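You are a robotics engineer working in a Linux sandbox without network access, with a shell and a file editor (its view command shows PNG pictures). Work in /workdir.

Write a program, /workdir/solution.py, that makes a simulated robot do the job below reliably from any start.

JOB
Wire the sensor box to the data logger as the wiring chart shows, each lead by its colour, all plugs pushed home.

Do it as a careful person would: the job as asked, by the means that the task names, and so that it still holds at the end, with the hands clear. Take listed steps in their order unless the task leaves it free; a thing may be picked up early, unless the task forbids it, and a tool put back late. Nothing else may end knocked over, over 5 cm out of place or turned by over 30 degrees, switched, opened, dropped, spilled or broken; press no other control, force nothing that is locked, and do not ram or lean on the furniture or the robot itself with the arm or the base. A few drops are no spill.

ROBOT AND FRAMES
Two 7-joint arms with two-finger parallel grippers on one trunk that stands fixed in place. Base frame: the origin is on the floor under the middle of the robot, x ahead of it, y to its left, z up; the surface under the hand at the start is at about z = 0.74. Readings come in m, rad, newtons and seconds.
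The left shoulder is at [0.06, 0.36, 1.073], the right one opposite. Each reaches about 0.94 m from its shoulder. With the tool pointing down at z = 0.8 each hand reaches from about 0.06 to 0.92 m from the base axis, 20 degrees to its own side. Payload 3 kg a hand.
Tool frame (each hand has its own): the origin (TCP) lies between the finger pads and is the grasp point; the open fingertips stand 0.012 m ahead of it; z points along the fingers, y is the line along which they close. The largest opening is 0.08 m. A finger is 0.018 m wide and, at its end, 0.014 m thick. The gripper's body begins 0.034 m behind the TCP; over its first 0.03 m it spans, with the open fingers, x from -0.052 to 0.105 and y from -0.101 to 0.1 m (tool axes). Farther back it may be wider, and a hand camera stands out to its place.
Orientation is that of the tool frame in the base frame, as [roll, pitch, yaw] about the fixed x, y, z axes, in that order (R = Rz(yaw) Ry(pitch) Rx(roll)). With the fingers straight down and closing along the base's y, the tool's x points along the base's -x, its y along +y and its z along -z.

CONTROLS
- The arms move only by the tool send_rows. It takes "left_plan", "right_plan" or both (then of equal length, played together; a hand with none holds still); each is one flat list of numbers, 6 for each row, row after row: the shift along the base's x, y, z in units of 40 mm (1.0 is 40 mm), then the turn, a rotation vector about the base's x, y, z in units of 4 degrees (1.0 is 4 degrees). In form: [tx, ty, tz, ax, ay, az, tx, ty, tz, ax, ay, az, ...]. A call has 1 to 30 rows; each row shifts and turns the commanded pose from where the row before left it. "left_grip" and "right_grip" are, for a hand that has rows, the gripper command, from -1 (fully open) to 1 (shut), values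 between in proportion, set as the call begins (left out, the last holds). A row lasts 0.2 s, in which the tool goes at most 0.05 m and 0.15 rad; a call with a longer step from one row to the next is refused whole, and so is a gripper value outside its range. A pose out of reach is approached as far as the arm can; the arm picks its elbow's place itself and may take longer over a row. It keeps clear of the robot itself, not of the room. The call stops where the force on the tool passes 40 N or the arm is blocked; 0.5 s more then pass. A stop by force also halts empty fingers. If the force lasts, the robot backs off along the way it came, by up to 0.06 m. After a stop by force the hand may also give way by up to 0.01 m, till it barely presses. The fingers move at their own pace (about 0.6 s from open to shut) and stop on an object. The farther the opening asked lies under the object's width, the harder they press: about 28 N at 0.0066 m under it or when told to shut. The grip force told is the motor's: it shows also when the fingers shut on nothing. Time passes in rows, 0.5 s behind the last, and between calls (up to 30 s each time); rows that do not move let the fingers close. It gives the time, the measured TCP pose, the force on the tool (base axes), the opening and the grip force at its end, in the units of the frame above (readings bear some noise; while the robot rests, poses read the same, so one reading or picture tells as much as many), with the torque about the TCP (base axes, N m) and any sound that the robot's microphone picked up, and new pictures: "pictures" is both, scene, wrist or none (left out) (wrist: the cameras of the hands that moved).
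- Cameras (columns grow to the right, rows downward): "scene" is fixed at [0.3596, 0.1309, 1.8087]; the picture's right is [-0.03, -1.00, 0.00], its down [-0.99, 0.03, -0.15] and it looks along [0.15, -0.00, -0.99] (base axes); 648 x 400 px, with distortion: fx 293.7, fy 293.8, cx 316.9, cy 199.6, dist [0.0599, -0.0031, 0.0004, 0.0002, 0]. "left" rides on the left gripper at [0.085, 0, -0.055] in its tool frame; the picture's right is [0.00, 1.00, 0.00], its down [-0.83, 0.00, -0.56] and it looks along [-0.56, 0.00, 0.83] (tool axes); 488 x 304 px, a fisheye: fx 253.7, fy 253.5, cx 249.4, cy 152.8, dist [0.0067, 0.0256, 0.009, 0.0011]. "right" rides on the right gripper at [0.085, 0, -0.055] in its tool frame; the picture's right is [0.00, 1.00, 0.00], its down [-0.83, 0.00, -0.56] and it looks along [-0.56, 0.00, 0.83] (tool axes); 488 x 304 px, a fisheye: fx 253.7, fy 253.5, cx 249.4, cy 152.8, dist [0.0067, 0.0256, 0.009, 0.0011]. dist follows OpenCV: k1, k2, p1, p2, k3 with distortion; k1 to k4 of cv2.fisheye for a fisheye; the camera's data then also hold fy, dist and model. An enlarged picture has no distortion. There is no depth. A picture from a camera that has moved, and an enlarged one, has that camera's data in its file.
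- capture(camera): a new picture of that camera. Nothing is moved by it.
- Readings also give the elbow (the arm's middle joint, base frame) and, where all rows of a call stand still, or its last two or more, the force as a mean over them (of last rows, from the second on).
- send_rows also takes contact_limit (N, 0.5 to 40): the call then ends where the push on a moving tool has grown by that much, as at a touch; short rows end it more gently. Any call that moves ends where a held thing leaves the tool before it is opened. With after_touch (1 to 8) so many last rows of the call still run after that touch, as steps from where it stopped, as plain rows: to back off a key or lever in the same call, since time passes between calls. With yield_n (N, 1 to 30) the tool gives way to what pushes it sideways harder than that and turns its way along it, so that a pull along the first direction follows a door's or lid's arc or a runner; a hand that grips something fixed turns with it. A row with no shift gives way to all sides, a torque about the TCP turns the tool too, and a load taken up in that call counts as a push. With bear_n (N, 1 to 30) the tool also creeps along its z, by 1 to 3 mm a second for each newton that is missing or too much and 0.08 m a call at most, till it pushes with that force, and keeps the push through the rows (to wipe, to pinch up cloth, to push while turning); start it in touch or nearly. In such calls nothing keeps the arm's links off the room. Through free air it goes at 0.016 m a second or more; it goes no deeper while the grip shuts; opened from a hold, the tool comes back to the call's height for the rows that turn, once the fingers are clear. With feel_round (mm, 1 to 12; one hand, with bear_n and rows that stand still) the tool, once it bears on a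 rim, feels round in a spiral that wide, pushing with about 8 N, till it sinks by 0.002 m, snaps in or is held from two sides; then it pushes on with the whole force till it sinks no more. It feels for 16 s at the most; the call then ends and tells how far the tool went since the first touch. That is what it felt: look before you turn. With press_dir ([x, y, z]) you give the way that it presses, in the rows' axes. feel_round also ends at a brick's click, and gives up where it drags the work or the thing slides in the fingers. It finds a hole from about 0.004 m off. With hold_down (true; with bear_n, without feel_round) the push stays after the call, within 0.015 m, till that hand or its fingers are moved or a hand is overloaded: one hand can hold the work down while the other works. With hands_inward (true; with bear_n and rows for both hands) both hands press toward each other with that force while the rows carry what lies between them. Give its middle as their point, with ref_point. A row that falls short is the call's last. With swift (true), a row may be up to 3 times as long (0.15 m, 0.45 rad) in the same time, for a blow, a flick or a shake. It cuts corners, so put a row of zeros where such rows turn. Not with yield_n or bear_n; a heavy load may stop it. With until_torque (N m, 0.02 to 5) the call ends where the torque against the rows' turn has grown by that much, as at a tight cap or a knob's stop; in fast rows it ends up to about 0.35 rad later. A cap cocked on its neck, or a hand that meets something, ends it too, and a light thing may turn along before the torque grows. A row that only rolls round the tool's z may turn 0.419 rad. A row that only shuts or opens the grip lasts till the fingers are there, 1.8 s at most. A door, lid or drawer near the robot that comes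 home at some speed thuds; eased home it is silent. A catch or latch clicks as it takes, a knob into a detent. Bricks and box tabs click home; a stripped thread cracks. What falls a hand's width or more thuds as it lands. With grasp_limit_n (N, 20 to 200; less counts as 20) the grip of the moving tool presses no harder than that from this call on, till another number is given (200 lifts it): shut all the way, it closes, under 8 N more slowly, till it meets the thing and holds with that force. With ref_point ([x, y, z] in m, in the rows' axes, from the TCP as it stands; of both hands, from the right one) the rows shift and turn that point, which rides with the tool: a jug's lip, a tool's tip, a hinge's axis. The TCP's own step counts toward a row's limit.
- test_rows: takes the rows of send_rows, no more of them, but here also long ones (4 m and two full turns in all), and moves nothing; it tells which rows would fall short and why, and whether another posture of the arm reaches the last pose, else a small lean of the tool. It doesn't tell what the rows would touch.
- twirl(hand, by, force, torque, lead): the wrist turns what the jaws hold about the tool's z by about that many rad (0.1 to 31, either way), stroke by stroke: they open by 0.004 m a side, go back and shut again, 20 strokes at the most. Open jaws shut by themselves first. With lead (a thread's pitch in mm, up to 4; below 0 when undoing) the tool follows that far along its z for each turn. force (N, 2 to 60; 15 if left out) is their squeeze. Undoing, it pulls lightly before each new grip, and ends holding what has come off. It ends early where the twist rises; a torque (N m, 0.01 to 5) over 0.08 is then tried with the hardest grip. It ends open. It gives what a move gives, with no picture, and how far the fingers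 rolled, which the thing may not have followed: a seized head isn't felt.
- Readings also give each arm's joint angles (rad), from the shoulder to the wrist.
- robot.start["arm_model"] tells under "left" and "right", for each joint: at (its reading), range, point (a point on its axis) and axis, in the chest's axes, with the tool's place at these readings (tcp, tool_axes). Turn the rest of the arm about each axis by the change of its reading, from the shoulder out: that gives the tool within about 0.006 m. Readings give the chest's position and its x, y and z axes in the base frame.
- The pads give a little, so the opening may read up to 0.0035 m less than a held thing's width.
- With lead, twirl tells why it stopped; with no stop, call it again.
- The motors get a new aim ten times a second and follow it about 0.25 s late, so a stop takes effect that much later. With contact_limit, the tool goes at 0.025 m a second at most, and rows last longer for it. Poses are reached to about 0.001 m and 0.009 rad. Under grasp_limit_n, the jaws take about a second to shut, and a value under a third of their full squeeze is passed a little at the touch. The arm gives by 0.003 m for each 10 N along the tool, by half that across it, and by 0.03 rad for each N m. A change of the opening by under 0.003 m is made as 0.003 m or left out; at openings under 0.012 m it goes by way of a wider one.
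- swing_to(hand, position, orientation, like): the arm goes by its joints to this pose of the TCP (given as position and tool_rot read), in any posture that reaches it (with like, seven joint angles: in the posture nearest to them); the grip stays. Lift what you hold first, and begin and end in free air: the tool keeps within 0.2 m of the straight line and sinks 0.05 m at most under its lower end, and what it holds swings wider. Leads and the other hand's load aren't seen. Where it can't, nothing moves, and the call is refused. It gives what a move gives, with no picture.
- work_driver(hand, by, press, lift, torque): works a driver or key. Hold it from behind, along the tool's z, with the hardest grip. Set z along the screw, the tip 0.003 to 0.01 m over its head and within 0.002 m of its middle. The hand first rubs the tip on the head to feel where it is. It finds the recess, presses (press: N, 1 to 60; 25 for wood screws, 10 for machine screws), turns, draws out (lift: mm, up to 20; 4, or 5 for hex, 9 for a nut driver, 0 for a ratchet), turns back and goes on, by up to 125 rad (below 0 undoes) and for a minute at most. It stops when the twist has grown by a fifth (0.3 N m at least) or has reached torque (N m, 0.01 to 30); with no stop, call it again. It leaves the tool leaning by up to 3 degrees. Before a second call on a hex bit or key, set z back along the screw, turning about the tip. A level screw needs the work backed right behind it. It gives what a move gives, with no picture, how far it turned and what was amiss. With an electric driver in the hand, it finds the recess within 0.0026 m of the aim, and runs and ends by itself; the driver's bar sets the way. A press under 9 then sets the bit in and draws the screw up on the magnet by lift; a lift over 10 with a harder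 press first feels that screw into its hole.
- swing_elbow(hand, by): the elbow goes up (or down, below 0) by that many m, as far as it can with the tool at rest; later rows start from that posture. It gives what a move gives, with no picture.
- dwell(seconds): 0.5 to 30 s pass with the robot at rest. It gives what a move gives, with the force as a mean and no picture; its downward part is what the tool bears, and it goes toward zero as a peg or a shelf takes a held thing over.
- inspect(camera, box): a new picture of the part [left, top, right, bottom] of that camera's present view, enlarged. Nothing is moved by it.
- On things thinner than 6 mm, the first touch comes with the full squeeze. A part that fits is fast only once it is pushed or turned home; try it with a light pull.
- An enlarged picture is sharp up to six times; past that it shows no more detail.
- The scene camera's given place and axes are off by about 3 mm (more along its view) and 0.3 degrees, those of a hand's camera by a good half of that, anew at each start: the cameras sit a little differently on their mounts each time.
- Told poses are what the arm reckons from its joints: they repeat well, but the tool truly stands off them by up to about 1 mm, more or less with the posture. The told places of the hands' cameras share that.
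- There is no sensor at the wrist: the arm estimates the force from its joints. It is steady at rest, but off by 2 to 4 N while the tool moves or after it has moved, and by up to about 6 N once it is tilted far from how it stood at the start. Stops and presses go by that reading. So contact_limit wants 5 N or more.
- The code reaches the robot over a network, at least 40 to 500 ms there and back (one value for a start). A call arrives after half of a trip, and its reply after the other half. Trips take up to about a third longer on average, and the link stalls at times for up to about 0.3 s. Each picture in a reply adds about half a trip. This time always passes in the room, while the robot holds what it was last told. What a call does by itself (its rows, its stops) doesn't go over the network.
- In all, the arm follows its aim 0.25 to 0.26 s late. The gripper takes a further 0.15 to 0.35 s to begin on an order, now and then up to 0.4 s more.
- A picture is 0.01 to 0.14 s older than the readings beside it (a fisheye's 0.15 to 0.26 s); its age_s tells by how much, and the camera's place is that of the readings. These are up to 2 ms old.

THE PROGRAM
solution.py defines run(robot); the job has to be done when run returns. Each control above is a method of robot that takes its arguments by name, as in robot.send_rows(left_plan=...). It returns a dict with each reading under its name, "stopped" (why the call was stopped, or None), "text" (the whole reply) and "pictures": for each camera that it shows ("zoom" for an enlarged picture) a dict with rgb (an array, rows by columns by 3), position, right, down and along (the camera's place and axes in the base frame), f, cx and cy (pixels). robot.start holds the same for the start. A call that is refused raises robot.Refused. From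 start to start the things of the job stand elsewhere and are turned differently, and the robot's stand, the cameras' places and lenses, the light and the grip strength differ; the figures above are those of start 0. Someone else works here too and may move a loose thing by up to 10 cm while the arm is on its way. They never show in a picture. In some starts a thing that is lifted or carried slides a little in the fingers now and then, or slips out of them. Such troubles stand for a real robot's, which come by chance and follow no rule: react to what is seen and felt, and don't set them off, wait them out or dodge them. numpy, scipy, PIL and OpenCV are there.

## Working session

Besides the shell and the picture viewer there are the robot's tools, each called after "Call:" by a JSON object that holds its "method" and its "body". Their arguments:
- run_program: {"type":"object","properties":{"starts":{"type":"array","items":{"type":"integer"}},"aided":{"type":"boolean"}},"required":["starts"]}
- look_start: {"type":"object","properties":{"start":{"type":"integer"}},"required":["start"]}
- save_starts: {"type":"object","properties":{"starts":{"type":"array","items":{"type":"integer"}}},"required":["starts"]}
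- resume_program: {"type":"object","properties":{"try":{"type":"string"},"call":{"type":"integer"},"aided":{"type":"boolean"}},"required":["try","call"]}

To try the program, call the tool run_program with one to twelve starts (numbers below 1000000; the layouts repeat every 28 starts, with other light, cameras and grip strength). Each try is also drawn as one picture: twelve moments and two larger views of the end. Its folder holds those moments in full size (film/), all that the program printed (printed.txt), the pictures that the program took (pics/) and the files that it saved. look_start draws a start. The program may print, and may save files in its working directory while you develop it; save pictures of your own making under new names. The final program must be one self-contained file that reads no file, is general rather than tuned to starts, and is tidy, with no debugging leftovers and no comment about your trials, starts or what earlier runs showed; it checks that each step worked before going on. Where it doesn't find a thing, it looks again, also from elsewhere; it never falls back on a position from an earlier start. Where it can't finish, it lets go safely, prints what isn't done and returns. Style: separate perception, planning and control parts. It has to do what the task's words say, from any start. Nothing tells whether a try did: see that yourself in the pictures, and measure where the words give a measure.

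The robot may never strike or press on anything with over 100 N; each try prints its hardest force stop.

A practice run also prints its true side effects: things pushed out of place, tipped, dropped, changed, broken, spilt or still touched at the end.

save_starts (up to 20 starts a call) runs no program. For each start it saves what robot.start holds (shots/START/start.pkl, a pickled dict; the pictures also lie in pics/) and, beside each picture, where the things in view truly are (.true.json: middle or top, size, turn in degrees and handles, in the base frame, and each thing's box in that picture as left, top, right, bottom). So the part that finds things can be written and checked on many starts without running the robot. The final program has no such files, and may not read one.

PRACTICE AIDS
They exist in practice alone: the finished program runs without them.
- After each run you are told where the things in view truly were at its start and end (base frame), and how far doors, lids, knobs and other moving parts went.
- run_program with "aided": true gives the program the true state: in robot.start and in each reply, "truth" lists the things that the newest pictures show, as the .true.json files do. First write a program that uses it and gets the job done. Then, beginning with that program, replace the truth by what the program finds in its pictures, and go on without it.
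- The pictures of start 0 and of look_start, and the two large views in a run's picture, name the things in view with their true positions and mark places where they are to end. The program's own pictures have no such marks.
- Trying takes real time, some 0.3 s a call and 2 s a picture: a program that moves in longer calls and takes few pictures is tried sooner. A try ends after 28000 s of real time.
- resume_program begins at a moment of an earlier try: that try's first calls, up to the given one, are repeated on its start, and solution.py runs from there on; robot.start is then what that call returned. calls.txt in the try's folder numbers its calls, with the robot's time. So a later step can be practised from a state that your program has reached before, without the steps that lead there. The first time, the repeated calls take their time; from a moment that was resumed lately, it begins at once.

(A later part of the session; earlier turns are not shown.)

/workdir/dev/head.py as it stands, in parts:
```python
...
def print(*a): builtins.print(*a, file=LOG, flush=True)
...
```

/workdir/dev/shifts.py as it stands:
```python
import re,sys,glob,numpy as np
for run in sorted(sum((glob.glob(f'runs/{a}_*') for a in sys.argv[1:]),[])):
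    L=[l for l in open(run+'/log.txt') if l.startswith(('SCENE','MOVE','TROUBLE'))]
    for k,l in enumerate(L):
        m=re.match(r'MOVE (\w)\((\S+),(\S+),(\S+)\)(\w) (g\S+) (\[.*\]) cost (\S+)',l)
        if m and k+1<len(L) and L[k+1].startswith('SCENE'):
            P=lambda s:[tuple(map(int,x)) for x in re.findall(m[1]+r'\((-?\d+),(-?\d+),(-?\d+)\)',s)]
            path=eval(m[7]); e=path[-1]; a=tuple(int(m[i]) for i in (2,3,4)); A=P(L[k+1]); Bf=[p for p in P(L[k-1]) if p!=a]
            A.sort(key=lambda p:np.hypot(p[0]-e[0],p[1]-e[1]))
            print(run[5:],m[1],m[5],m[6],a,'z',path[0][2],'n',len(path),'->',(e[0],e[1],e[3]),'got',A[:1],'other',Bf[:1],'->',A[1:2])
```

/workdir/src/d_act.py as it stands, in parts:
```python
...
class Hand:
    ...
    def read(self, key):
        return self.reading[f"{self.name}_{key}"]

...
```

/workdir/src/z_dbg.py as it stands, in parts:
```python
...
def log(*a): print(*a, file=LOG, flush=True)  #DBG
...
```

View /workdir/v/m.png

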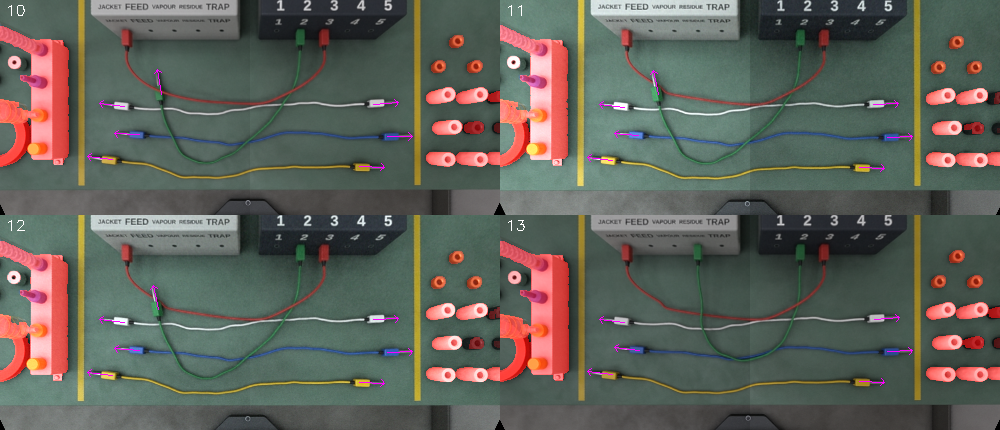

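```bash
cd /workdir && sed -n 86,96p runs/018_start21/log.txt | cut -c1-250; grep -n ' 20[0-9]\.[0-9] s\| 210\.' runs/018_start21/calls.txt; grep 'sockets' runs/018_start21/log.txt | cut -c1-400; ls dev; cat src/b_see3.py
```

```text
    199.8 l rows 5 {'bear_n': 12, 'press_dir': [0.999998586691102, 0.001681254233803024, 0.0], 'feel_round': 6} -> [0.6569 0.2264 0.7906] 0.0 11.2 F [-0.8, -1.8, 0.8] w 0.013 q [ 0.29  0.6  -0.07  2.1  -0.03  0.26  0.27] stopped in row 5 (left hand):
   felt [-11.2   0.5   0.9]
    201.6 l rows 20 {'contact_limit': 12} -> [0.6569 0.2264 0.7906] 0.0 11.1 F [-0.9, -1.7, 0.2] w 0.013 q [ 0.29  0.6  -0.07  2.1  -0.03  0.26  0.27] stopped in row 4 (left hand): the force on the tool changed by as much as was asked; the commanded 
   home False [-11.2  -0.    0. ] 44.3
    203.1 l rows 1 {'left_grip': 0.475} -> [0.6569 0.2264 0.7906] 0.0 11.1 F [-0.1, -1.9, 0.0] w 0.0209 q [ 0.29  0.6  -0.07  2.1  -0.03  0.26  0.27]  
STEP behind
    204.6 l rows 3  -> [0.6288 0.226  0.791 ] -0.0 12.0 F [0.7, -0.8, -1.9] w 0.0209 q [ 0.33  0.55 -0.09  2.21 -0.04  0.19  0.3 ]  
    206.0 l rows 1 {'left_grip': 0.775} -> [0.6289 0.2259 0.7908] -0.0 11.9 F [0.7, -0.9, -1.7] w 0.0079 q [ 0.32  0.55 -0.09  2.2  -0.04  0.19  0.3 ]  
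    210.1 l rows 25 {'contact_limit': 32} -> [0.6373 0.2263 0.7901] -0.0 11.5 F [1.3, -0.5, -1.1] w 0.0079 q [ 0.31  0.56 -0.08  2.17 -0.04  0.21  0.28] stopped in row 16 (left hand): the force on the tool changed by as much as was asked; the command
   home False [-8.8  0.1 -0.5] 0.1
    211.4 l rows 1 {'left_grip': 0.475} -> [0.637  0.2262 0.7901] -0.0 11.9 F [1.7, -1.3, -0.6] w 0.0209 q [ 0.3   0.56 -0.07  2.18 -0.04  0.2   0.28]  
97:97 201.6 s send_rows
98:98 203.1 s send_rows
99:99 204.6 s send_rows
100:100 206.0 s send_rows
101:101 210.1 s send_rows
   sockets [ 0.6856  0.2261 -0.125   0.0432] 0.8601675
   sockets [ 0.6851 -0.0462  0.0559  0.0431] 0.69496095
base.py
build.sh
ctl.py
head.py
held.py
kin.py
layouts.pkl
lg.sh
load.py
m1.py
mont.py
mosaic.py
ortho.py
shifts.py
show.sh
t_box.py
t_plan.py
t_plugs.py
t_run.py
t_scene.py
truth.py


def silhouettes(view, blocks):
    """A picture that is 1 where any of the blocks shows."""
    mask = np.zeros(view.rgb.shape[:2], np.float32)
    for corners in blocks:
        cv2.fillConvexPoly(mask, cv2.convexHull(np.rint(view.project(corners)).astype(np.int32)), 1.0)
    return cv2.dilate(mask, np.ones((7, 7), np.uint8))


def find_clutter(solid):
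    """A generous height for each thing on a map of where something stands."""
    mask = cv2.morphologyEx((solid > 0.5).astype(np.uint8), cv2.MORPH_OPEN, np.ones((5, 5), np.uint8))
    _, labels, stats, _ = cv2.connectedComponentsWithStats(mask)
    heights = np.minimum(1.2 * CELL * stats[:, 2:4].max(axis=1), 0.15)
    return np.where(labels > 0, heights[labels], 0.0).astype(np.float32)


def read_scene(views, bench):
    """The scene from a picture of the left half of the table and one of the right half."""
    ahead, left = (bench.area - bench.front)[:, 0, 0], (bench.area - bench.front)[0, :, 1]
    halves = [Tones(view, np.linalg.norm(view.eye - bench.front)) for view in views]
    bare = np.where(left > 0, *(tones.at("mat", bench.area) for tones in halves))
    in_bay = np.abs(left) < BAY_HALF
    on_table = np.cumsum(bare[:, in_bay].mean(axis=1) > 0.3) > 4
    plugs, explained = [], []
    for side, tones in zip((1, -1), halves):
        fixed = silhouettes(tones.view, sum((plug.blocks for plug in bench.seated), bench.boxes))
        for colour in COLOURS:
            tones[colour] *= 1 - fixed
        found = find_plugs(tones, bench.area[on_table & (ahead < 0.06)][:, np.abs(side * left - 0.18) < 0.2])
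        plugs += [plug for plug in found if plug.score > 0.5]
        known = fixed + silhouettes(tones.view, sum((plug.blocks for plug in found if plug.score > 0.62), []))
        leads_and_tape = np.max([tones.at(colour, bench.area) for colour in CHROMA], axis=0) * in_bay
        explained.append(tones.view.sample(known, bench.area) + leads_and_tape)
    plugs.sort(key=lambda plug: -plug.score)
    distinct = [plug for index, plug in enumerate(plugs)
                if all(np.linalg.norm(plug.place - other.place) > 0.012 for other in plugs[:index])]
    return Scene(distinct, find_clutter((1 - bare - np.where(left > 0, *explained)) * on_table[:, None]), bare)


def outline(eye):
    """Points of a plug's outline as seen from eye, and their outward directions, in the plug's own axes."""
    half, rounding = np.array([BODY_HALF, BODY_SIDE, BODY_SIDE]), 0.0027
    marks = []
    for axis, signs in itertools.product(range(3), itertools.product((1, -1), repeat=2)):
        way, corner = np.eye(3)[axis], np.insert(signs, axis, 0)
        if np.count_nonzero(corner * eye > half) == 1:
            outward = np.cross(way, eye - corner * half)
            outward *= np.sign(outward @ corner) / np.linalg.norm(outward)
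            shares = (-0.9, -0.6, -0.3, 0, 0.3, 0.6, 0.9) if axis != 1 or corner[0] > 0 else (-0.95, -0.75, 0.75, 0.95)
            marks += [((corner + share * way) * (half - rounding) + rounding * outward, outward) for share in shares]
    level = np.cross([1.0, 0, 0], eye)
    level /= np.linalg.norm(level)
    high, beyond = np.cross(level, [1.0, 0, 0]), np.cross(level, eye) / np.linalg.norm(eye)
    for angle in np.linspace(0, np.pi, 9):
        outward = np.cos(angle) * level + np.sin(angle) * high
        marks.append(([-BODY_HALF, 0, 0] + SLEEVE_RADIUS * outward, outward))
        outward = np.cos(angle) * level - np.sin(angle) * beyond
        marks.append(([PIN_TIP - PIN_RADIUS, 0, 0] + PIN_RADIUS * outward, outward))
    for outward in (level, -level):
        marks += [([-BODY_HALF - back, 0, 0] + (SLEEVE_RADIUS - back / 8) * outward, outward) for back in (0.003, 0.006)]
        marks += [([x, 0, 0] + PIN_RADIUS * outward, outward) for x in (0.035, 0.038)]
    return np.array(marks).transpose(1, 0, 2)


def fit_outline(view, guess, reach):
    """The plug whose outline lies best on a picture's edges, near a guess.

    The reach limits the search: ahead, left and up in metres, heading and pitch in degrees.
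    """
    axes = Rotation.from_euler("ZY", [guess.heading, -guess.pitch], degrees=True)
    points, outward = outline(axes.inv().apply(view.eye - guess.place))
    scale = view.focal[0] / np.linalg.norm(view.eye - guess.place)
    steps = np.array([0.001, 0.0007, 0.0007, 2.0, 2.0])

    def scorer(margin):
        shades = np.log(blurred(view.rgb, margin * scale / 2) + 8.0) @ SHADES.T

        def score(changes):
            turns = (axes * Rotation.from_euler("ZY", changes[:, 3:] * [1, -1], degrees=True)).as_matrix()
            places = (guess.place + axes.apply(changes[:, :3]))[:, None]
            inside, outside = (view.sample(shades, places + (points + gap * outward) @ turns.transpose(0, 2, 1))
                               for gap in (-margin, margin))
            step = np.linalg.norm(inside - outside, axis=2)
            return (step / (step + 0.3)).mean(axis=1) - 0.004 * np.linalg.norm(changes / steps, axis=1)
        return score

    changes = np.array(list(itertools.product(*[np.arange(-(far // step), far // step + 1) * step
                                                for far, step in zip(reach, steps)])))
    values = np.concatenate(list(map(scorer(0.0007), np.array_split(changes, len(changes) // 2000 + 1))))
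    fine = scorer(max(0.0003, 1.2 / scale))
    change, value = max((climb(fine, start, steps * np.sign(reach) / 2) for start in changes[np.argsort(-values)[:5]]),
                        key=lambda result: result[1])
    return Plug(guess.colour, guess.place + axes.apply(change[:3]), guess.heading + change[3],
                guess.pitch + change[4], value)


def mount_error(view, place, turn, opening):
    """How far a hand's camera sits off its told place, in the tool frame, judged by the edges of the finger pads."""
    shares = np.linspace(0, 1, 8)[:, None]
    edges = [(np.add(start, shares * np.subtract(end, start)), np.tile(outward, (len(shares), 1)))
             for start, end, outward in PAD_EDGES]
    points, outward = (np.vstack(part) for part in zip(*edges))
    points = points + [0, opening / 2, 0]
    points, outward = (np.vstack([part, part * [1, -1, 1]]) for part in (points, outward))
    grey, matrix = blurred(view.rgb.mean(axis=2), 0.6), turn.as_matrix()

    def score(errors):
        dark, light = (view.sample(grey, place + (points + gap * outward - errors[:, None]) @ matrix.T)
                       for gap in (-0.0005, 0.0005))
        return np.sqrt(np.maximum(light - dark, 0)).mean(axis=1)

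    errors = np.array(list(itertools.product(np.arange(-0.009, 0.0091, 0.0007), repeat=3)))
    return climb(score, errors[np.argmax(score(errors))], (0.0004,) * 3, 24)[0]


def find_again(view, plug):
    """A plug on the table, measured from close by, or None if it is not where it was."""
    found = fit_plug(Tones(view, np.linalg.norm(view.eye - plug.place)), plug.colour, plug.place, 0.008, 0.001)
    note_value('again', (found.place - plug.place).round(4), round(wrapped(found.heading - plug.heading), 1), round(float(found.score), 2))  #DBG
    same = np.linalg.norm(found.place - plug.place) < 0.007 and abs(wrapped(found.heading - plug.heading)) < 10
    return found if same and found.score > 0.5 else None


def find_gaps(view, sockets):
    """How far the plug in each socket of a row stands out, or None where there is no plug."""
    plugs = [fit_outline(view, replace(socket.plug, place=socket.plug.point(-0.005)), (0.011, 0.001, 0, 0, 0))
             for socket in sockets]
    gaps = [(socket.plug.place - plug.place) @ along(socket.heading) if plug.score > 0.47 else None
            for socket, plug in zip(sockets, plugs)]
    note_value('seated', [gap and round(float(gap) * 1e3, 1) for gap in gaps], [round(float(p.score), 2) for p in plugs])  #DBG
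    bias = np.clip(np.median([gap for gap in gaps if gap is not None] or 0), -0.002, 0.002)
    return [None if gap is None else gap - bias for gap in gaps]
```

```bash
cd /workdir && cat > solution.py <<'EOF'
import numpy as np
def show(tag, r):
    print(tag, np.round(r['left_position'],4), r['left_ft_force'], r['left_wrist_torque'], r['left_gripper_width'], 'SNAP' if 'snap' in r['text'] else '', (r['stopped'] or '')[:90])
def run(robot):
    show('start', robot.start)
    r = robot.send_rows(left_plan=[0.005/0.04,0,0,0,0,0]); show('go', r)
    for i in range(26):
        r = robot.send_rows(left_plan=[0.001/0.04,0,0,0,0,0]); show(i, r)
        if r['stopped'] or 'snap' in r['text']: break
EOF
```

```text
(no output)
```

Call:
{"method": "resume_program", "body": {"try": "runs/018_start21", "call": 100}}

```text
start 21: the program ran to its end; ended at 225 s after 17 calls; force stops 0; side effects: white lead a is still touched; picture: runs/019_start21/film.png
truly, at the start (base frame, m): red lead middle [0.583, 0.104, 0.743]; red plug middle [0.582, 0.363, 0.747], turned -93.0 degrees; red plug middle [0.585, -0.154, 0.747], turned -86.0 degrees; yellow lead middle [0.419, 0.083, 0.743]; yellow plug middle [0.416, 0.342, 0.747], turned -91.0 degrees; yellow plug middle [0.422, -0.175, 0.747], turned -85.0 degrees; white lead middle [0.664, 0.028, 0.743]; white plug middle [0.651, 0.286, 0.747], turned -68.0 degrees; white plug middle [0.677, -0.23, 0.747], turned -84.0 degrees; green lead middle [0.635, 0.133, 0.743]; green plug middle [0.645, 0.392, 0.747], turned -80.0 degrees; green plug middle [0.626, -0.125, 0.747], turned -84.0 degrees; blue lead middle [0.48, 0.084, 0.743]; blue plug middle [0.498, 0.342, 0.747], turned -87.0 degrees; blue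 plug middle [0.462, -0.174, 0.747], turned -88.0 degrees; dropping funnel middle [0.53, 0.469, 0.808], turned -180.0 degrees
truly, at the end (base frame, m): red lead middle [0.581, 0.105, 0.743]; red plug middle [0.582, 0.363, 0.747], turned -104.0 degrees; red plug middle [0.585, -0.154, 0.747], turned -80.0 degrees; yellow lead middle [0.419, 0.083, 0.743]; yellow plug middle [0.416, 0.342, 0.747], turned -91.0 degrees; yellow plug middle [0.422, -0.175, 0.747], turned -85.0 degrees; white lead middle [0.541, 0.052, 0.749]; white plug middle [0.68, 0.226, 0.78], turned -48.0 degrees; white plug middle [0.507, -0.199, 0.747], turned 180.0 degrees; green lead middle [0.635, 0.133, 0.743]; green plug middle [0.645, 0.392, 0.747], turned -80.0 degrees; green plug middle [0.626, -0.125, 0.747], turned -84.0 degrees; blue lead middle [0.48, 0.084, 0.743]; blue plug middle [0.498, 0.342, 0.747], turned -87.0 degrees; blue plug middle [0.462, -0.174, 0.747], turned -89.0 degrees; coil condenser middle [0.65, 0.473, 0.819], turned -180.0 degrees
start [0.629  0.2262 0.7906] [0.7, -0.9, -1.7] [0.16, -0.13, -0.13] 0.0079  
go [0.6332 0.2265 0.791 ] [0.1, 0.4, -1.4] [-0.05, -0.13, -0.19] 0.0079  
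0 [0.6342 0.2257 0.7909] [-0.2, 0.8, -0.8] [-0.07, -0.14, -0.12] 0.0079  
1 [0.635  0.226  0.7905] [-2.8, 0.0, -0.5] [-0.1, -0.18, -0.1] 0.0079  
2 [0.6351 0.2262 0.7904] [-4.8, 0.1, -0.4] [-0.12, -0.11, -0.13] 0.0079  
3 [0.6352 0.2261 0.7901] [-7.7, 0.6, 0.4] [-0.1, -0.12, -0.05] 0.0079  
4 [0.6353 0.2258 0.79  ] [-10.3, 1.5, 1.6] [-0.06, -0.07, -0.04] 0.0079  
5 [0.6353 0.2258 0.79  ] [-11.9, 0.4, 2.4] [-0.05, -0.03, -0.06] 0.0079  
6 [0.6352 0.2258 0.7899] [-15.7, -0.1, 3.2] [-0.09, -0.02, -0.06] 0.0079  
7 [0.6357 0.2258 0.7899] [-16.1, 1.4, 1.3] [-0.13, 0.08, -0.08] 0.0079  
8 [0.6362 0.2257 0.7897] [-20.2, 0.9, 3.5] [-0.13, 0.19, -0.07] 0.0079  
9 [0.6362 0.2257 0.7898] [-20.7, 0.9, 3.0] [-0.14, 0.17, -0.06] 0.0079  
10 [0.6363 0.2257 0.7898] [-23.1, 2.0, 3.7] [-0.15, 0.19, -0.03] 0.0079  
11 [0.6412 0.2259 0.7898] [-12.4, -0.4, -0.8] [-0.05, 0.07, -0.06] 0.0079  
12 [0.6413 0.2261 0.7898] [-14.5, -0.8, 0.6] [-0.09, 0.03, -0.08] 0.0079  
13 [0.6424 0.2261 0.7897] [-14.1, -0.4, -0.1] [-0.05, -0.06, -0.05] 0.0079  
14 [0.644  0.2262 0.79  ] [-13.0, -0.5, -0.8] [0.01, -0.05, -0.02] 0.0079  
15 [0.6454 0.226  0.7897] [-11.5, -0.6, -2.0] [-0.04, 0.07, -0.09] 0.0079 SNAP
```

```bash
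cd /workdir && cat > solution.py <<'EOF'
import numpy as np
def show(tag, r):
    print(tag, np.round(r['left_position'],4), r['left_ft_force'], r['left_wrist_torque'], r['left_gripper_width'], 'SNAP' if 'snap' in r['text'] else '', (r['stopped'] or '')[:90])
def run(robot):
    show('start', robot.start)
    r = robot.send_rows(left_plan=[0,0,0,0,0,0], left_grip=1); show('grip', r)
    for i in range(26):
        r = robot.send_rows(left_plan=[0.001/0.04,0,0,0,0,0]); show(i, r)
        if r['stopped'] or 'snap' in r['text']: break
EOF
```

```text
(no output)
```

Call:
{"method": "resume_program", "body": {"try": "runs/018_start21", "call": 98}}

```text
start 21: the program ran to its end; ended at 220 s after 15 calls; force stops 0; side effects: white lead a is still touched; picture: runs/020_start21/film.png
truly, at the start (base frame, m): red lead middle [0.583, 0.104, 0.743]; red plug middle [0.582, 0.363, 0.747], turned -93.0 degrees; red plug middle [0.585, -0.154, 0.747], turned -86.0 degrees; yellow lead middle [0.419, 0.083, 0.743]; yellow plug middle [0.416, 0.342, 0.747], turned -91.0 degrees; yellow plug middle [0.422, -0.175, 0.747], turned -85.0 degrees; white lead middle [0.664, 0.028, 0.743]; white plug middle [0.651, 0.286, 0.747], turned -68.0 degrees; white plug middle [0.677, -0.23, 0.747], turned -84.0 degrees; green lead middle [0.635, 0.133, 0.743]; green plug middle [0.645, 0.392, 0.747], turned -80.0 degrees; green plug middle [0.626, -0.125, 0.747], turned -84.0 degrees; blue lead middle [0.48, 0.084, 0.743]; blue plug middle [0.498, 0.342, 0.747], turned -87.0 degrees; blue plug middle [0.462, -0.174, 0.747], turned -88.0 degrees; dropping funnel middle [0.53, 0.469, 0.808], turned -180.0 degrees
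truly, at the end (base frame, m): red lead middle [0.581, 0.105, 0.743]; red plug middle [0.582, 0.363, 0.747], turned -104.0 degrees; red plug middle [0.585, -0.154, 0.747], turned -80.0 degrees; yellow lead middle [0.419, 0.083, 0.743]; yellow plug middle [0.416, 0.342, 0.747], turned -91.0 degrees; yellow plug middle [0.422, -0.175, 0.747], turned -85.0 degrees; white lead middle [0.541, 0.053, 0.75]; white plug middle [0.681, 0.226, 0.78], turned -180.0 degrees; white plug middle [0.507, -0.198, 0.747], turned 180.0 degrees; green lead middle [0.635, 0.133, 0.743]; green plug middle [0.645, 0.392, 0.747], turned -80.0 degrees; green plug middle [0.626, -0.125, 0.747], turned -84.0 degrees; blue lead middle [0.48, 0.084, 0.743]; blue plug middle [0.498, 0.342, 0.747], turned -87.0 degrees; blue plug middle [0.462, -0.174, 0.747], turned -89.0 degrees; coil condenser middle [0.65, 0.473, 0.819], turned -180.0 degrees
start [0.657  0.2264 0.7906] [-0.1, -1.9, 0.0] [0.03, -0.11, -0.11] 0.0209  
grip [0.657  0.2263 0.7906] [-0.3, -2.1, 0.0] [0.07, -0.13, -0.13] 0.013  
0 [0.657  0.2263 0.7906] [-4.0, -2.2, 0.9] [0.05, -0.14, -0.12] 0.013  
1 [0.657  0.2263 0.7906] [-6.8, -1.2, 2.0] [0.04, -0.15, -0.09] 0.013  
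2 [0.657  0.2263 0.7907] [-11.1, -1.6, 3.1] [0.08, -0.17, -0.09] 0.013  
3 [0.657  0.2263 0.7907] [-11.0, -1.5, 2.9] [0.05, -0.17, -0.08] 0.013  
4 [0.6574 0.2263 0.7907] [-13.9, -2.1, 3.5] [0.13, -0.13, -0.1] 0.013  
5 [0.6578 0.2261 0.7906] [-16.2, -1.0, 4.2] [0.08, -0.15, -0.02] 0.013  
6 [0.6597 0.2262 0.7907] [-12.6, -1.7, 2.5] [0.09, -0.18, -0.02] 0.013  
7 [0.6611 0.2263 0.7909] [-11.8, -1.6, 1.9] [-0.05, -0.17, -0.08] 0.013  
8 [0.6622 0.2262 0.7908] [-12.5, -1.6, 1.9] [-0.07, -0.2, -0.02] 0.013  
9 [0.6631 0.2264 0.7905] [-11.8, -2.0, 2.6] [0.03, -0.19, 0.0] 0.013  
10 [0.6641 0.2259 0.7907] [-12.8, -1.5, 2.6] [-0.01, -0.26, -0.07] 0.013  
11 [0.6651 0.2262 0.7907] [-13.0, -1.9, 2.5] [0.04, -0.24, -0.06] 0.013  
12 [0.6663 0.2261 0.7907] [-13.9, -1.4, 1.3] [0.0, -0.26, -0.09] 0.013  
13 [0.6673 0.2261 0.7906] [-13.2, -1.3, 1.6] [-0.08, -0.21, -0.11] 0.013 SNAP
```

```bash
cd /workdir && python3 - <<'EOF'
import glob,re,numpy as np
rows=[]
for f in sorted(glob.glob('runs/01[678]_*/log.txt')):
    mv=None
    L=open(f).read().split('\n')
    for i,l in enumerate(L):
        if l.startswith('MOVE'): mv=l
        m=re.match(r'\s+again \[(.*)\] (\S+) (\S+)',l)
        if m:
            d=np.array(m.group(1).split(),float)*1e3; h=float(m.group(2)); s=float(m.group(3))
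            rows.append((np.hypot(*d[:2]),h,s))
            if np.hypot(*d[:2])>4 or abs(h)>6 or s<0.62: print(f[5:16],d[:2],h,s,mv[:48])
r=np.array(rows); print(len(r),np.percentile(r[:,0],[50,75,90,95]),np.percentile(abs(r[:,1]),[50,90,95]),np.percentile(r[:,2],[5,10,50]))
EOF
cat src/b_see.py; python3 dev/shifts.py 018
```

```text
017_start10 [0.6 4.2] 0.6 0.88 MOVE g(182,-243,-86)L insert [(182, -238, 810, -
017_start22 [ 1. -6.] -1.1 0.81 MOVE b(191,222,90)R insert [(191, 217, 810, 90),
017_start5/ [ 3.4 -3.7] 0.4 0.89 MOVE g(86,191,45)L g-52/12 [(88, 191, 790, 45), 
017_start5/ [ 4.7 -0. ] 0.8 0.88 MOVE g(91,144,-7)L insert [(95, 144, 810, -7), (
017_start5/ [ 5.6 -0.2] -1.5 0.85 MOVE r(126,261,87)L insert [(126, 256, 810, 87),
017_start5/ [ 5.6 -4.9] -0.3 0.93 MOVE w(171,203,87)L g-128/12 [(173, 204, 790, 87
017_start5/ [ 5.2 -0.3] -0.5 0.86 MOVE w(169,201,87)L g-90/22 [(174, 201, 790, 87)
017_start5/ [ 3.9 -3.2] 0.5 0.85 MOVE b(196,234,89)L insert [(196, 229, 810, 89),
017_start5/ [ 4.8 -0.4] -1.2 0.86 MOVE y(251,259,60)L insert [(253, 255, 810, 60),
018_start21 [-1.1 -4.3] 1.3 0.98 MOVE w(27,176,106)R g90/-38 [(34, 174, 790, 106)
018_start21 [-1.   0.4] -179.3 0.95 MOVE w(180,-281,93)R g0/-12 [(180, -279, 880, 93
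018_start22 [ 8.6 -2.1] -4.4 0.67 MOVE g(108,182,12)L insert [(113, 181, 810, 12),
018_start22 [ 4.6 -1.9] -4.0 0.72 MOVE g(109,182,12)R insert [(113, 181, 810, 12),
018_start3/ [-2.   4.9] 2.7 0.34 MOVE r(19,-218,-89)R g-90/-26 [(23, -218, 790, -
018_start3/ [-4.6 -1.5] 3.6 0.34 MOVE r(18,-218,-90)L g-90/-26 [(23, -218, 790, -
018_start3/ [-9.5  2.3] -1.8 0.64 MOVE r(197,-216,-146)L insert [(194, -214, 810, 
142 [1.77059256 2.77308492 4.21762591 5.04380623] [0.8  2.1  2.69] [0.7405 0.771  0.91  ]


# ---------------------------------------------------------------- perception

# Greenness and warmth of each coloured lead, in log units from those of the mat.
CHROMA = {"red": (-0.59, 1.04), "yellow": (0.24, 1.19), "green": (0.42, -0.17), "blue": (-0.22, -0.77)}
# Lightness, greenness and warmth from log red, green and blue, weighted as they count at an edge.
SHADES = np.array([[0.5, 0.5, 0.5], [-1.5, 3.0, -1.5], [1.0, 0.0, -1.0]], np.float32)
# Edges of a finger's black pad against its grey metal: from, to and toward the metal, in the tool frame of a shut hand.
PAD_EDGES = (((0.0077, 0.0102, -0.0009), (0.0077, 0.0102, 0.0091), (0, 1, 0)),
             ((0.0077, 0.0085, -0.0056), (0.0077, 0.0025, -0.0116), (0, 0.71, -0.71)))


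def ramp(value, low, high):
    return np.clip((value - low) / (high - low), 0.0, 1.0)


def blurred(image, sigma):
    return cv2.GaussianBlur(np.asarray(image, np.float32), (0, 0), sigma)


class View:
    """A picture together with the geometry of the camera that took it."""

    def __init__(self, picture):
        self.rgb = picture["rgb"]
        self.eye = np.array(picture["position"], float)
        self.axes = Rotation.from_matrix([picture["right"], picture["down"], picture["along"]]).as_matrix()
        self.focal = np.array([picture["f"], picture.get("fy") or picture["f"]])
        self.centre = np.array([picture["cx"], picture["cy"]])
        self.fisheye = picture["dist"] if picture.get("model") == "fisheye" else None

    def project(self, points):
        local = (np.asarray(points, float) - self.eye) @ self.axes.T
        if self.fisheye is None:
            return local[..., :2] / np.maximum(local[..., 2:], 1e-4) * self.focal + self.centre
        radius = np.linalg.norm(local[..., :2], axis=-1, keepdims=True) + 1e-12
        angle = np.arctan2(radius, local[..., 2:])
        bent = angle * np.polyval([*self.fisheye[::-1], 1.0], angle ** 2)
        return local[..., :2] / radius * bent * self.focal + self.centre

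    def sample(self, image, points, outside=0.0):
        """The image's values where a two-dimensional array of points shows."""
        pixels = self.project(points).astype(np.float32)
        return cv2.remap(image, pixels[..., 0], pixels[..., 1], cv2.INTER_LINEAR,
                         borderMode=cv2.BORDER_CONSTANT, borderValue=(outside,) * 3)


class Tones(dict):
    """How much each pixel looks like mat, a lead's colour, grey metal or black, from 0 to 1."""

    def __init__(self, view, distance):
        super().__init__()
        self.view = view
        scale = view.focal[0] / distance
        log = np.log(blurred(view.rgb, max(0.6, 0.0003 * scale)) + 4.0)
        green = log[..., 1] - (log[..., 0] + log[..., 2]) / 2
        warm = log[..., 0] - log[..., 2]
        matlike = (green > 0.08) & (green < 0.24) & (np.abs(warm) < 0.4)
        usual = (np.median(green[matlike]), np.median(warm[matlike])) if matlike.mean() > 0.02 else (0.14, -0.04)
        green, warm = green - usual[0], warm - usual[1]
        self["mat"] = ramp(np.hypot(np.minimum(green, green / 2) / 0.07, warm / 0.18), 1.3, 0.7)
        self["mat"] *= ramp(green, 0.22, 0.14)
        light = log.mean(axis=2)
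        usual = np.median(light[matlike]) if matlike.mean() > 0.02 else np.median(light)
        small = [cv2.resize(image, None, fx=0.25, fy=0.25, interpolation=cv2.INTER_AREA)
                 for image in (light * self["mat"] + 0.01 * usual, self["mat"] + 0.01)]
        level = blurred(small[0], 0.004 * scale) / blurred(small[1], 0.004 * scale)
        self["light"] = light = light - cv2.resize(level, light.shape[::-1])
        for colour, (g, w) in CHROMA.items():
            share = (green * g + warm * w) / (g * g + w * w)
            astray = np.abs(green * w - warm * g) / (g * g + w * w)
            self[colour] = ramp(share, 0.15, 0.75) * ramp(astray - 0.3 * share, 0.2, 0.0)
        self["grey"] = ramp(green, -0.02, -0.11) * ramp(np.hypot(green + 0.14, warm - 0.08), 0.4, 0.25)
        self["white"] = self["grey"] * ramp(light, -0.3, 0.4)
        self["black"] = ramp(light, -0.2, -0.7) * ramp(green, 0.05, -0.05)
        for name in self:
            self[name] = self[name].astype(np.float32)

    def at(self, name, points):
        return self.view.sample(self[name], points)


def plug_scores(tones, colour, poses, margin):
    """How well plugs at the poses (x, y, z, heading, pitch) match a picture: body, pin, sleeve."""
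    turns = Rotation.from_euler("ZY", poses[:, 3:] * [1, -1], degrees=True).as_matrix()
    eye = np.einsum("nji,nj->ni", turns, tones.view.eye - poses[:, :3])

    def seen(name, local):
        local = np.broadcast_to(local, (len(poses), *np.shape(local)[-2:]))
        return tones.at(name, poses[:, None, :3] + local @ turns.transpose(0, 2, 1)).mean(axis=1)

    sides = [(x, s * BODY_SIDE, 0, s) for s in (1, -1) for x in np.linspace(-0.01, 0.01, 5)]
    ends = [(s * BODY_HALF, y, s, 0) for s in (1, -1) for y in (-0.005, -0.004, 0.004, 0.005)]
    outline = np.array(sides + ends)
    normal = np.c_[outline[:, 2:], np.zeros(len(outline))]
    rim = np.tile(np.c_[outline[:, :2], np.zeros(len(outline))], (len(poses), 1, 1))
    facing = np.einsum("nkj,kj->nk", eye[:, None] - rim, normal) > 0
    rim[..., 2] = np.where(facing, -BODY_SIDE, BODY_SIDE) * 0.9
    core = [(x, 0, BODY_SIDE) for x in np.linspace(-0.008, 0.008, 5)]
    body = (2 * seen(colour, rim - margin * normal) + seen(colour, core)) / 3 - seen(colour, rim + margin * normal)
    pin = np.array([(x, 0, 0) for x in np.linspace(0.028, PIN_TIP - 0.003, 5)])
    across = np.array([0, 1.0, 0])
    inner = np.vstack([pin + s * max(PIN_RADIUS - margin, 0) * across for s in (1, -1)])
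    outer = np.vstack([pin + s * (PIN_RADIUS + margin) * across for s in (1, -1)])
    sleeve = [(x, y, 0.002) for x in (-0.0185, -0.021) for y in (-0.0015, 0.0015)]
    return np.stack([body, seen("grey", inner) - seen("grey", outer), seen("black", sleeve)], axis=1)


def climb(score, start, steps, rounds=14):
    """Pattern search for the highest score near start; steps of zero stay fixed."""
    best, steps = np.array(start, float), np.array(steps, float)
    moves = np.array(list(itertools.product(*[(0, -1, 1) if step else (0,) for step in steps])))
    for _ in range(rounds):
        values = score(best + moves * steps)
        index = int(np.argmax(values))
        best = best + moves[index] * steps
        if index == 0:
            steps = steps / 2
    return best, values[index]


def fit_plug(tones, colour, place, reach, margin):
    """The plug that lies level within reach of a place and matches the picture best."""
    weights = np.array([0.6, 0.25, 0.15])
    offsets = np.arange(-reach, reach + 1e-6, 0.002)
    poses = np.array([(place[0] + dx, place[1] + dy, place[2], heading, 0.0)
                      for dx in offsets for dy in offsets for heading in range(0, 360, 10)])
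    start = poses[np.argmax(plug_scores(tones, colour, poses, 0.0025) @ weights)]
    pose, score = climb(lambda p: plug_scores(tones, colour, p, margin) @ weights, start, (0.001, 0.001, 0, 3, 0))
    return Plug(colour, pose[:3], wrapped(pose[3]), 0.0, score)


def find_plugs(tones, area):
    """Whatever looks somewhat like a plug on an area of the table."""
    level = area + BODY_SIDE * UP
    plugs = []
    for colour in COLOURS:
        tone = tones.at(colour, level)
        blobs = blurred(tone, 0.005 / CELL) - blurred(tone, 0.02 / CELL)
        for _ in range(10):
            row, column = np.unravel_index(np.argmax(blobs), blobs.shape)
            if blobs[row, column] < 0.36:
                break
            plugs.append(fit_plug(tones, colour, level[row, column], 0.008, 0.002))
            cv2.circle(blobs, (int(column), int(row)), int(0.02 / CELL), 0.0, -1)
    return plugs
018_start10 r L g-90/-26 (33, -237, -90) z 880 n 4 -> (124, -222, -70) got [(123, -223, -76)] other [(33, 259, 89)] -> [(23, 249, 98)]
018_start10 r R g90/-26 (23, 249, 98) z 790 n 3 -> (175, 249, 100) got [(169, 252, 98)] other [(123, -223, -76)] -> [(126, -231, -91)]
018_start10 g L g-125/-12 (72, 240, 88) z 790 n 3 -> (198, 219, 90) got [(203, 220, 145)] other [(82, -257, -90)] -> [(84, -212, -102)]
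018_start10 g R g135/-26 (104, -237, -102) z 790 n 3 -> (177, -267, -90) got [(183, -271, -116)] other [(203, 221, 139)] -> [(192, 210, 109)]
018_start10 g R g45/0 (195, 244, 143) z 790 n 3 -> (200, 190, 70) got [(203, 212, 161)] other [] -> []
018_start10 w L g-135/0 (100, 240, 76) z 790 n 3 -> (140, 250, 90) got [(141, 249, 91)] other [(138, -253, -86)] -> [(137, -246, -88)]
018_start21 w R g180/0 (9, -313, -86) z 880 n 3 -> (150, -240, -70) got [(173, -281, -99)] other [(34, 186, 92)] -> [(29, 173, 106)]
018_start21 w R g90/-38 (27, 176, 106) z 790 n 3 -> (226, 192, 70) got [(217, 193, 80)] other [(180, -283, -108)] -> [(180, -286, -105)]
018_start21 r R g45/0 (100, -236, -90) z 790 n 3 -> (140, -240, -90) got [(138, -253, -51)] other [(103, 261, 91)] -> [(103, 218, 103)]
018_start21 r L g-55/0 (103, 218, 103) z 790 n 3 -> (140, 210, 60) got [(139, 215, 64)] other [(138, -253, -51)] -> [(137, -270, -75)]
018_start21 g R g125/12 (59, -206, -92) z 790 n 3 -> (123, -211, -100) got [(124, -210, -146)] other [(40, 291, 87)] -> [(42, 245, 94)]
018_start21 g L g-90/20 (42, 245, 94) z 790 n 3 -> (114, 203, 50) got [(110, 206, 67)] other [(124, -210, -146)] -> [(124, -210, -145)]
018_start21 g L g-55/-26 (110, 206, 67) z 790 n 3 -> (215, 190, 60) got [(220, 200, 81)] other [(124, -210, -145)] -> [(127, -207, -133)]
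018_start21 g L g-45/0 (261, 294, 131) z 790 n 3 -> (230, 280, 80) got [(231, 286, 84)] other [] -> []
018_start22 r R g180/-12 (12, -332, -94) z 880 n 3 -> (171, -238, -60) got [(171, -240, -57)] other [(17, 167, 97)] -> [(12, 146, 77)]
018_start22 r R g0/0 (171, -240, -57) z 920 n 4 -> (160, -190, -50) got [(161, -192, -43)] other [(12, 146, 77)] -> [(50, 28, 4)]
018_start22 g R g90/28 (28, -210, -82) z 790 n 3 -> (156, -162, -70) got [(150, -166, -82)] other [(66, 281, 94)] -> [(64, 315, 89)]
018_start22 g R g180/0 (150, -166, -82) z 790 n 4 -> (110, -160, -50) got [(112, -158, -50)] other [(64, 315, 89)] -> [(67, 279, 59)]
018_start22 g L g45/0 (67, 279, 59) z 790 n 4 -> (110, 170, 20) got [(108, 176, 6)] other [(112, -158, -50)] -> [(111, -166, -50)]
018_start22 r L g0/12 (48, 37, -6) z 880 n 3 -> (113, 99, 10) got [(111, 102, 8)] other [(167, -198, -39)] -> [(168, -198, -38)]
018_start3 r L g-90/-38 (17, -218, -89) z 790 n 3 -> (127, -231, -80) got [(118, -238, -96)] other [(113, 252, 99)] -> [(113, 253, 96)]
018_start3 r R g125/0 (118, -238, -96) z 790 n 3 -> (190, -200, -70) got [(197, -216, -146)] other [(113, 253, 96)] -> [(111, 219, 98)]
018_start3 r L g180/0 (111, 219, 98) z 920 n 4 -> (200, 230, 60) got [(200, 234, 43)] other [(196, -217, -147)] -> [(183, -147, -97)]
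018_start3 r L g180/-26 (212, 238, 68) z 790 n 3 -> (122, 266, 70) got [(121, 268, 70)] other [] -> []
018_start3 g L g90/-26 (26, 238, 86) z 790 n 3 -> (205, 210, 90) got [(202, 210, 100)] other [(66, -256, -98)] -> [(67, -256, -95)]
018_start3 g R g125/0 (67, -256, -95) z 790 n 3 -> (110, -260, -60) got [(116, -273, -127)] other [(202, 210, 100)] -> [(196, 147, 102)]
018_start3 w R g125/0 (198, -226, -129) z 790 n 3 -> (150, -240, -70) got [(151, -242, -79)] other [] -> []
018_start3 b R g-125/-26 (228, -246, -79) z 790 n 3 -> (195, -250, -60) got [(193, -251, -57)] other [] -> []
```

```bash
cd /workdir && python3 - <<'EOF'
import glob,re,numpy as np
for f in sorted(glob.glob('runs/01[678]_*/log.txt')):
    mv=None; out=[]
    for l in open(f).read().split('\n'):
        if l.startswith('MOVE'):
            if mv and out and re.search(r' g-?(45|55|125|135|52|128)/',mv): print(f[5:16],mv.split('[')[0][5:],out)
            mv=l; out=[]
        m=re.search(r' w (\S+) q',l)
        if m and ("_grip': 1.0" in l or (out and len(out)<4)): out.append(round(float(m.group(1))*1e3,1))
EOF
```

```text
016_start0/ g(75,193,92)L g-128/12  [13.3, 13.3, 13.3, 13.3]
016_start0/ r(103,-245,-87)R g52/12  [13.3, 13.3, 13.3, 13.3]
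016_start0/ r(99,149,81)L g-128/12  [28.9, 28.9, 28.9, 28.5]
016_start0/ w(196,-247,-98)L g-52/12  [28.9, 28.9, 28.9, 28.9]
016_start0/ b(216,-266,-91)L g52/12  [28.9, 28.9, 28.9, 28.9]
017_start10 g(84,-254,-91)L g52/12  [28.6, 28.6, 28.6, 28.6]
017_start22 r(133,-238,-131)R g52/12  [28.5, 28.5, 28.5, 28.5]
017_start3/ r(115,254,98)L g-52/12  [28.2, 28.2, 28.2, 28.2]
017_start3/ r(56,-43,-53)L g52/12  [13.3, 13.3, 13.3, 13.3]
017_start3/ g(70,-253,-84)R g128/12  [28.2, 28.2, 28.2, 28.2]
017_start5/ g(86,191,45)L g-52/12  [13.3, 13.3, 13.3, 13.3]
018_start10 g(72,240,88)L g-125/-12  [13.3, 12.9, 12.9, 12.9]
018_start10 g(84,-212,-102)R g135/0  [28.2, 0.0, 0.0, 0.0]
018_start10 g(104,-237,-102)R g135/-26  [27.5, 27.5, 27.5, 20.1]
018_start10 g(195,244,143)R g45/0  [13.3, 12.9, 12.9, 12.9]
018_start10 w(100,240,76)L g-135/0  [28.2, 28.2, 28.2, 28.2]
018_start21 r(100,-236,-90)R g45/0  [13.0, 13.0, 13.0, 13.0]
018_start21 r(103,218,103)L g-55/0  [28.4, 28.4, 28.4, 28.4]
018_start21 g(59,-206,-92)R g125/12  [13.0, 13.0, 13.0, 13.0]
018_start21 g(110,206,67)L g-55/-26  [29.2, 29.2, 29.2, 29.2]
018_start21 g(261,294,131)L g-45/0  [28.4, 28.4, 28.4, 28.4]
018_start22 g(67,279,59)L g45/0  [28.6, 28.5, 28.5, 28.5]
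018_start3/ r(118,-238,-96)R g125/0  [13.3, 13.3, 13.3, 13.3]
018_start3/ g(67,-256,-95)R g125/0  [13.3, 13.3, 13.3, 13.3]
018_start3/ w(198,-226,-129)R g125/0  [28.6, 28.6, 28.6, 28.6]
018_start3/ b(228,-246,-79)R g-125/-26  [29.2, 29.2, 29.2, 29.2]
```

```bash
cd /workdir && grep -n -B4 'again.* 0.34' runs/018_start3/log.txt | cut -c1-170; grep -n -B4 'again.* -179' runs/018_start21/log.txt | cut -c1-170;  grep inspect runs/018_start3/calls.txt | head -12; ls runs/018_start3/pics | head -40
```

```text
19-MOVE r(19,-218,-89)R g-90/-26 [(23, -218, 790, -89), (125, -241, 790, -80), (125, -241, 764, -80)] cost 1.0
20-    33.9 r swing -> [ 0.6611 -0.1281  0.9704] -179.5 -25.9 F [1.3, 1.6, 0.0] w 0.0799 q [ 0.48  0.27 -0.12  2.13 -0.38  0.33 -2.44]  
21-   test every row is in reach
22-    35.3 r rows 4 {'right_grip': 0.07500000000000007} -> [ 0.6613 -0.1277  0.8296] -179.6 -26.0 F [1.2, 1.9, 0.6] w 0.0371 q [ 0.58  0.59 -0.26  2.1  -0.47  0.05 -2.29
23:   again [-0.002   0.0049  0.    ] 2.7 0.34
--
29-    48.7 r swing -> [ 0.3807 -0.5198  1.1194] -19.9 -14.8 F [1.4, 0.0, 1.7] w 0.0371 q [-0.55 -0.45  0.09  2.37  0.    1.48 -0.13]  
30-    52.4 l swing -> [ 0.6621 -0.1275  0.9701] 179.4 -25.9 F [-1.5, 1.0, -2.9] w 0.0799 q [ 0.99  0.68 -0.35  1.51 -0.14  0.65 -2.3 ]  
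31-   test every row is in reach
32-    53.8 l rows 4 {'left_grip': 0.07500000000000007} -> [ 0.6621 -0.1275  0.8291] 179.6 -25.9 F [-1.1, 0.9, -0.2] w 0.0367 q [ 0.98  0.92 -0.34  1.49 -0.12  0.44 -2.24
33:   again [-0.0046 -0.0015  0.    ] 3.6 0.34
101-    222.8 l swing -> [0.3803 0.5196 1.1198] 20.1 -14.9 F [1.6, -0.8, -0.5] w 0.0209 q [-0.55 -0.45  0.09  2.36  0.01  1.49 -0.13]  
102-    225.7 r swing -> [ 0.5054 -0.1883  0.9699] 92.9 -12.1 F [0.6, 0.6, 2.1] w 0.0367 q [ 0.37 -0.03  0.05  2.37 -0.25  0.89 -1.03]  
103-   test every row is in reach
104-    227.9 r rows 4 {'right_grip': 0.475} -> [ 0.5058 -0.1881  0.8234] 92.8 -12.1 F [-1.6, 0.3, 1.9] w 0.0205 q [ 0.44  0.3  -0.05  2.4  -0.37  0.54 -0.9 ]  
105:   again [-0.001   0.0004  0.    ] -179.3 0.95
8 10.2 s inspect
14 19.9 s inspect
18 24.1 s inspect
21 27.3 s inspect
22 27.4 s inspect
27 36.4 s inspect
31 44.0 s inspect
32 44.1 s inspect
38 54.9 s inspect
42 61.9 s inspect
43 62.0 s inspect
48 70.1 s inspect
000_left.json
000_left.png
000_right.json
000_right.png
000_scene.json
000_scene.png
005_left.json
005_left.png
010_zoom.json
010_zoom.png
017_zoom.json
017_zoom.png
022_zoom.json
022_zoom.png
025_zoom.json
025_zoom.png
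026_zoom.json
026_zoom.png
032_zoom.json
032_zoom.png
037_zoom.json
037_zoom.png
038_zoom.json
038_zoom.png
046_zoom.json
046_zoom.png
051_zoom.json
051_zoom.png
052_zoom.json
052_zoom.png
058_zoom.json
058_zoom.png
073_zoom.json
073_zoom.png
074_zoom.json
074_zoom.png
082_zoom.json
082_zoom.png
097_zoom.json
097_zoom.png
```

```bash
cd /workdir && python3 - <<'EOF'
import cv2,numpy as np
ims=[cv2.imread(f'runs/018_start3/pics/{n}_zoom.png') for n in ('032','046','058')]
ims=[cv2.resize(i,(int(i.shape[1]*300/i.shape[0]),300)) for i in ims]
cv2.imwrite('v/m.png',np.hstack(ims))
EOF
```

```text
(no output)
```

View /workdir/v/m.png

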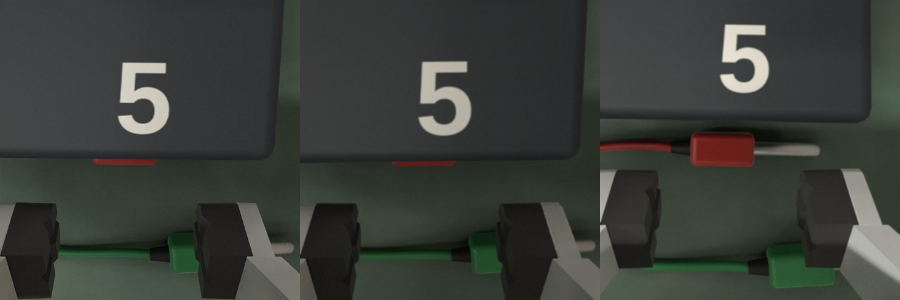

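```bash
cd /workdir && grep -h -B5 -A3 'TROUBLE the .* hand fell short' runs/018_*/log.txt | cut -c1-420; grep -h -B8 -A2 'TROUBLE the fingers met' runs/018_*/log.txt | cut -c1-220; grep -h 'rows' runs/01[678]_*/log.txt | grep -o "\[['\"].*" | sed 's/[0-9]\+/N/g' | cut -c1-150 | sort | uniq -c | sort -rn | head -20
```

```text
    101.5 l rows 7  -> [0.5915 0.2863 0.7908] -172.0 -37.8 F [1.2, -1.5, -0.2] w 0.0266 q [ 0.74  0.69 -0.52  2.5   0.   -0.57 -2.59]  
    105.1 l rows 10  -> [0.6499 0.2607 0.8119] -163.5 -38.0 F [-0.1, -0.6, 0.7] w 0.0266 q [ 0.9   0.74 -0.64  2.32  0.17 -0.3  -2.52]  
    107.7 l rows 8 {'contact_limit': 10} -> [0.6493 0.2613 0.7739] -163.4 -38.0 F [-0.2, -0.4, 0.8] w 0.0266 q [ 0.85  0.84 -0.58  2.27  0.16 -0.36 -2.47]  
    110.0 l rows 7 {'contact_limit': 5} -> [0.6499 0.2612 0.7618] -163.4 -38.0 F [0.0, -0.7, 0.0] w 0.0266 q [ 0.84  0.87 -0.57  2.25  0.16 -0.37 -2.46]  
    111.7 l rows 1 {'left_grip': 0.07500000000000007} -> [0.6499 0.2611 0.7618] -163.4 -38.0 F [0.1, -0.8, -0.1] w 0.0367 q [ 0.84  0.87 -0.57  2.25  0.16 -0.37 -2.46]  
TROUBLE the left hand fell short
    113.6 l rows 5  -> [0.649  0.2614 0.9707] -164.0 -37.8 F [-0.4, 0.3, -1.0] w 0.0367 q [ 1.38  0.43 -1.15  2.4   0.22  0.01 -2.7 ]  
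    119.0 l swing -> [0.5555 0.0901 1.1078] 0.1 -13.2 F [-0.3, 0.7, -1.2] w 0.0367 q [0.31 0.16 0.16 1.74 0.08 1.45 0.46]  
SCENE 3 b(223,-255,-94)0.93 b(188,242,86)0.91 g(59,-206,-91)0.86 g(40,291,87)0.75 r(101,-235,-90)0.95 r(103,262,90)0.89 w(180,-283,-108)0.91 w(27,176,106)0.85 y(264,-256,-89)0.96 y(269,242,91)0.95
MOVE g(192,210,109)R insert [(190, 206, 810, 109), (160, 92, 810, 0), (160, 92, 810, 0)] cost 0.0
    215.7 r swing -> [0.3438 0.1462 0.9702] 109.1 12.0 F [0.4, -1.4, -1.0] w 0.0459 q [ 0.87  0.17  0.16  2.17  0.22  0.68 -1.03]  
   test every row is in reach
    217.2 r rows 4 {'right_grip': 0.475} -> [0.3436 0.1468 0.8229] 109.0 12.0 F [-0.3, -1.2, -0.4] w 0.0207 q [ 0.86  0.47  0.19  2.19  0.22  0.36 -1.08]  
   again [ 0.0012 -0.0014  0.    ] -0.7 0.68
    219.2 r rows 1  -> [0.3452 0.1447 0.8231] 108.5 12.0 F [0.1, -0.2, -0.1] w 0.0207 q [ 0.86  0.47  0.19  2.19  0.22  0.36 -1.08]  
    221.8 r rows 10 {'contact_limit': 10} -> [0.3452 0.1446 0.7758] 108.5 12.0 F [0.0, -3.5, 0.0] w 0.0207 q [ 0.85  0.59  0.19  2.17  0.22  0.27 -1.09]  
    223.1 r rows 10 {'contact_limit': 5} -> [0.3449 0.1442 0.7733] 108.5 12.0 F [1.0, -1.7, 0.5] w 0.0207 q [ 0.85  0.6   0.19  2.16  0.22  0.27 -1.09] stopped in row 3 (right hand): the force on the tool changed by as m
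TROUBLE the fingers met something over the plug
    224.7 r rows 5  -> [0.3446 0.1439 0.9693] 108.5 12.1 F [2.1, 0.4, -0.6] w 0.0207 q [ 0.81  0.16  0.22  2.18  0.2   0.67 -1.02]  
    227.7 r swing -> [ 0.4043 -0.0601  1.1068] -0.1 -12.9 F [0.9, 0.0, -1.2] w 0.0207 q [ 0.91 -0.2  -0.23  2.17  0.1   1.34  0.66]  
     45 ['heard: snap', "stopped in row N (left hand): the force on the tool changed by as much as was asked; the commanded pose now lies on the row's line, a
     38 ["stopped in row N (left hand): the force on the tool changed by as much as was asked; the commanded pose now lies on the row's line, as far a"]
     25 ['heard: snap', "stopped in row N (right hand): the force on the tool changed by as much as was asked; the commanded pose now lies on the row's line, 
     24 ["stopped in row N (right hand): the force on the tool changed by as much as was asked; the commanded pose now lies on the row's line, as far "]
     22 ["stopped in row N (left hand): the force on the tool changed by as much as was asked; the commanded pose now lies on the row's line, as far "]
     18 ["stopped in row N (right hand): the force on the tool changed by as much as was asked; the commanded pose now lies on the row's line, as far"]
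     12 ['heard: snap']
      6 ['the left tool went since the first touch: [N.N, N.N, N.N]', 'stopped in row N (left hand): it sank and bears again, or is held from two sides; the c
      2 ['stopped in row N (right hand): the force on the tool passed its limit at N N (the readings are from after the stop); the commanded pose is ']
      1 ['the right tool went since the first touch: [N.N, N.N, N.N]', 'stopped in row N (right hand): it sank and bears again, or is held from two sides; the
      1 ['the right tool went since the first touch: [N.N, -N.N, N.N]', 'stopped in row N (right hand): it sank and bears again, or is held from two sides; th
      1 ['the left tool went since the first touch: [N.N, -N.N, N.N]']
      1 ['stopped in row N (right hand): the held thing left the tool; the commanded pose is now the measured one']
      1 ['stopped in row N (right hand): the force on the tool passed its limit at N N (the readings are from after the stop); the commanded pose is']
      1 ['stopped in row N (left hand): the held thing left the tool; the commanded pose is now the measured one']
      1 ['stopped in row N (left hand): the force on the tool passed its limit at N N (the readings are from after the stop); the commanded pose is n']
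      1 ['heard: snap', 'stopped in row N (right hand): the force on the tool passed its limit at N N (the readings are from after the stop); the commanded po
```

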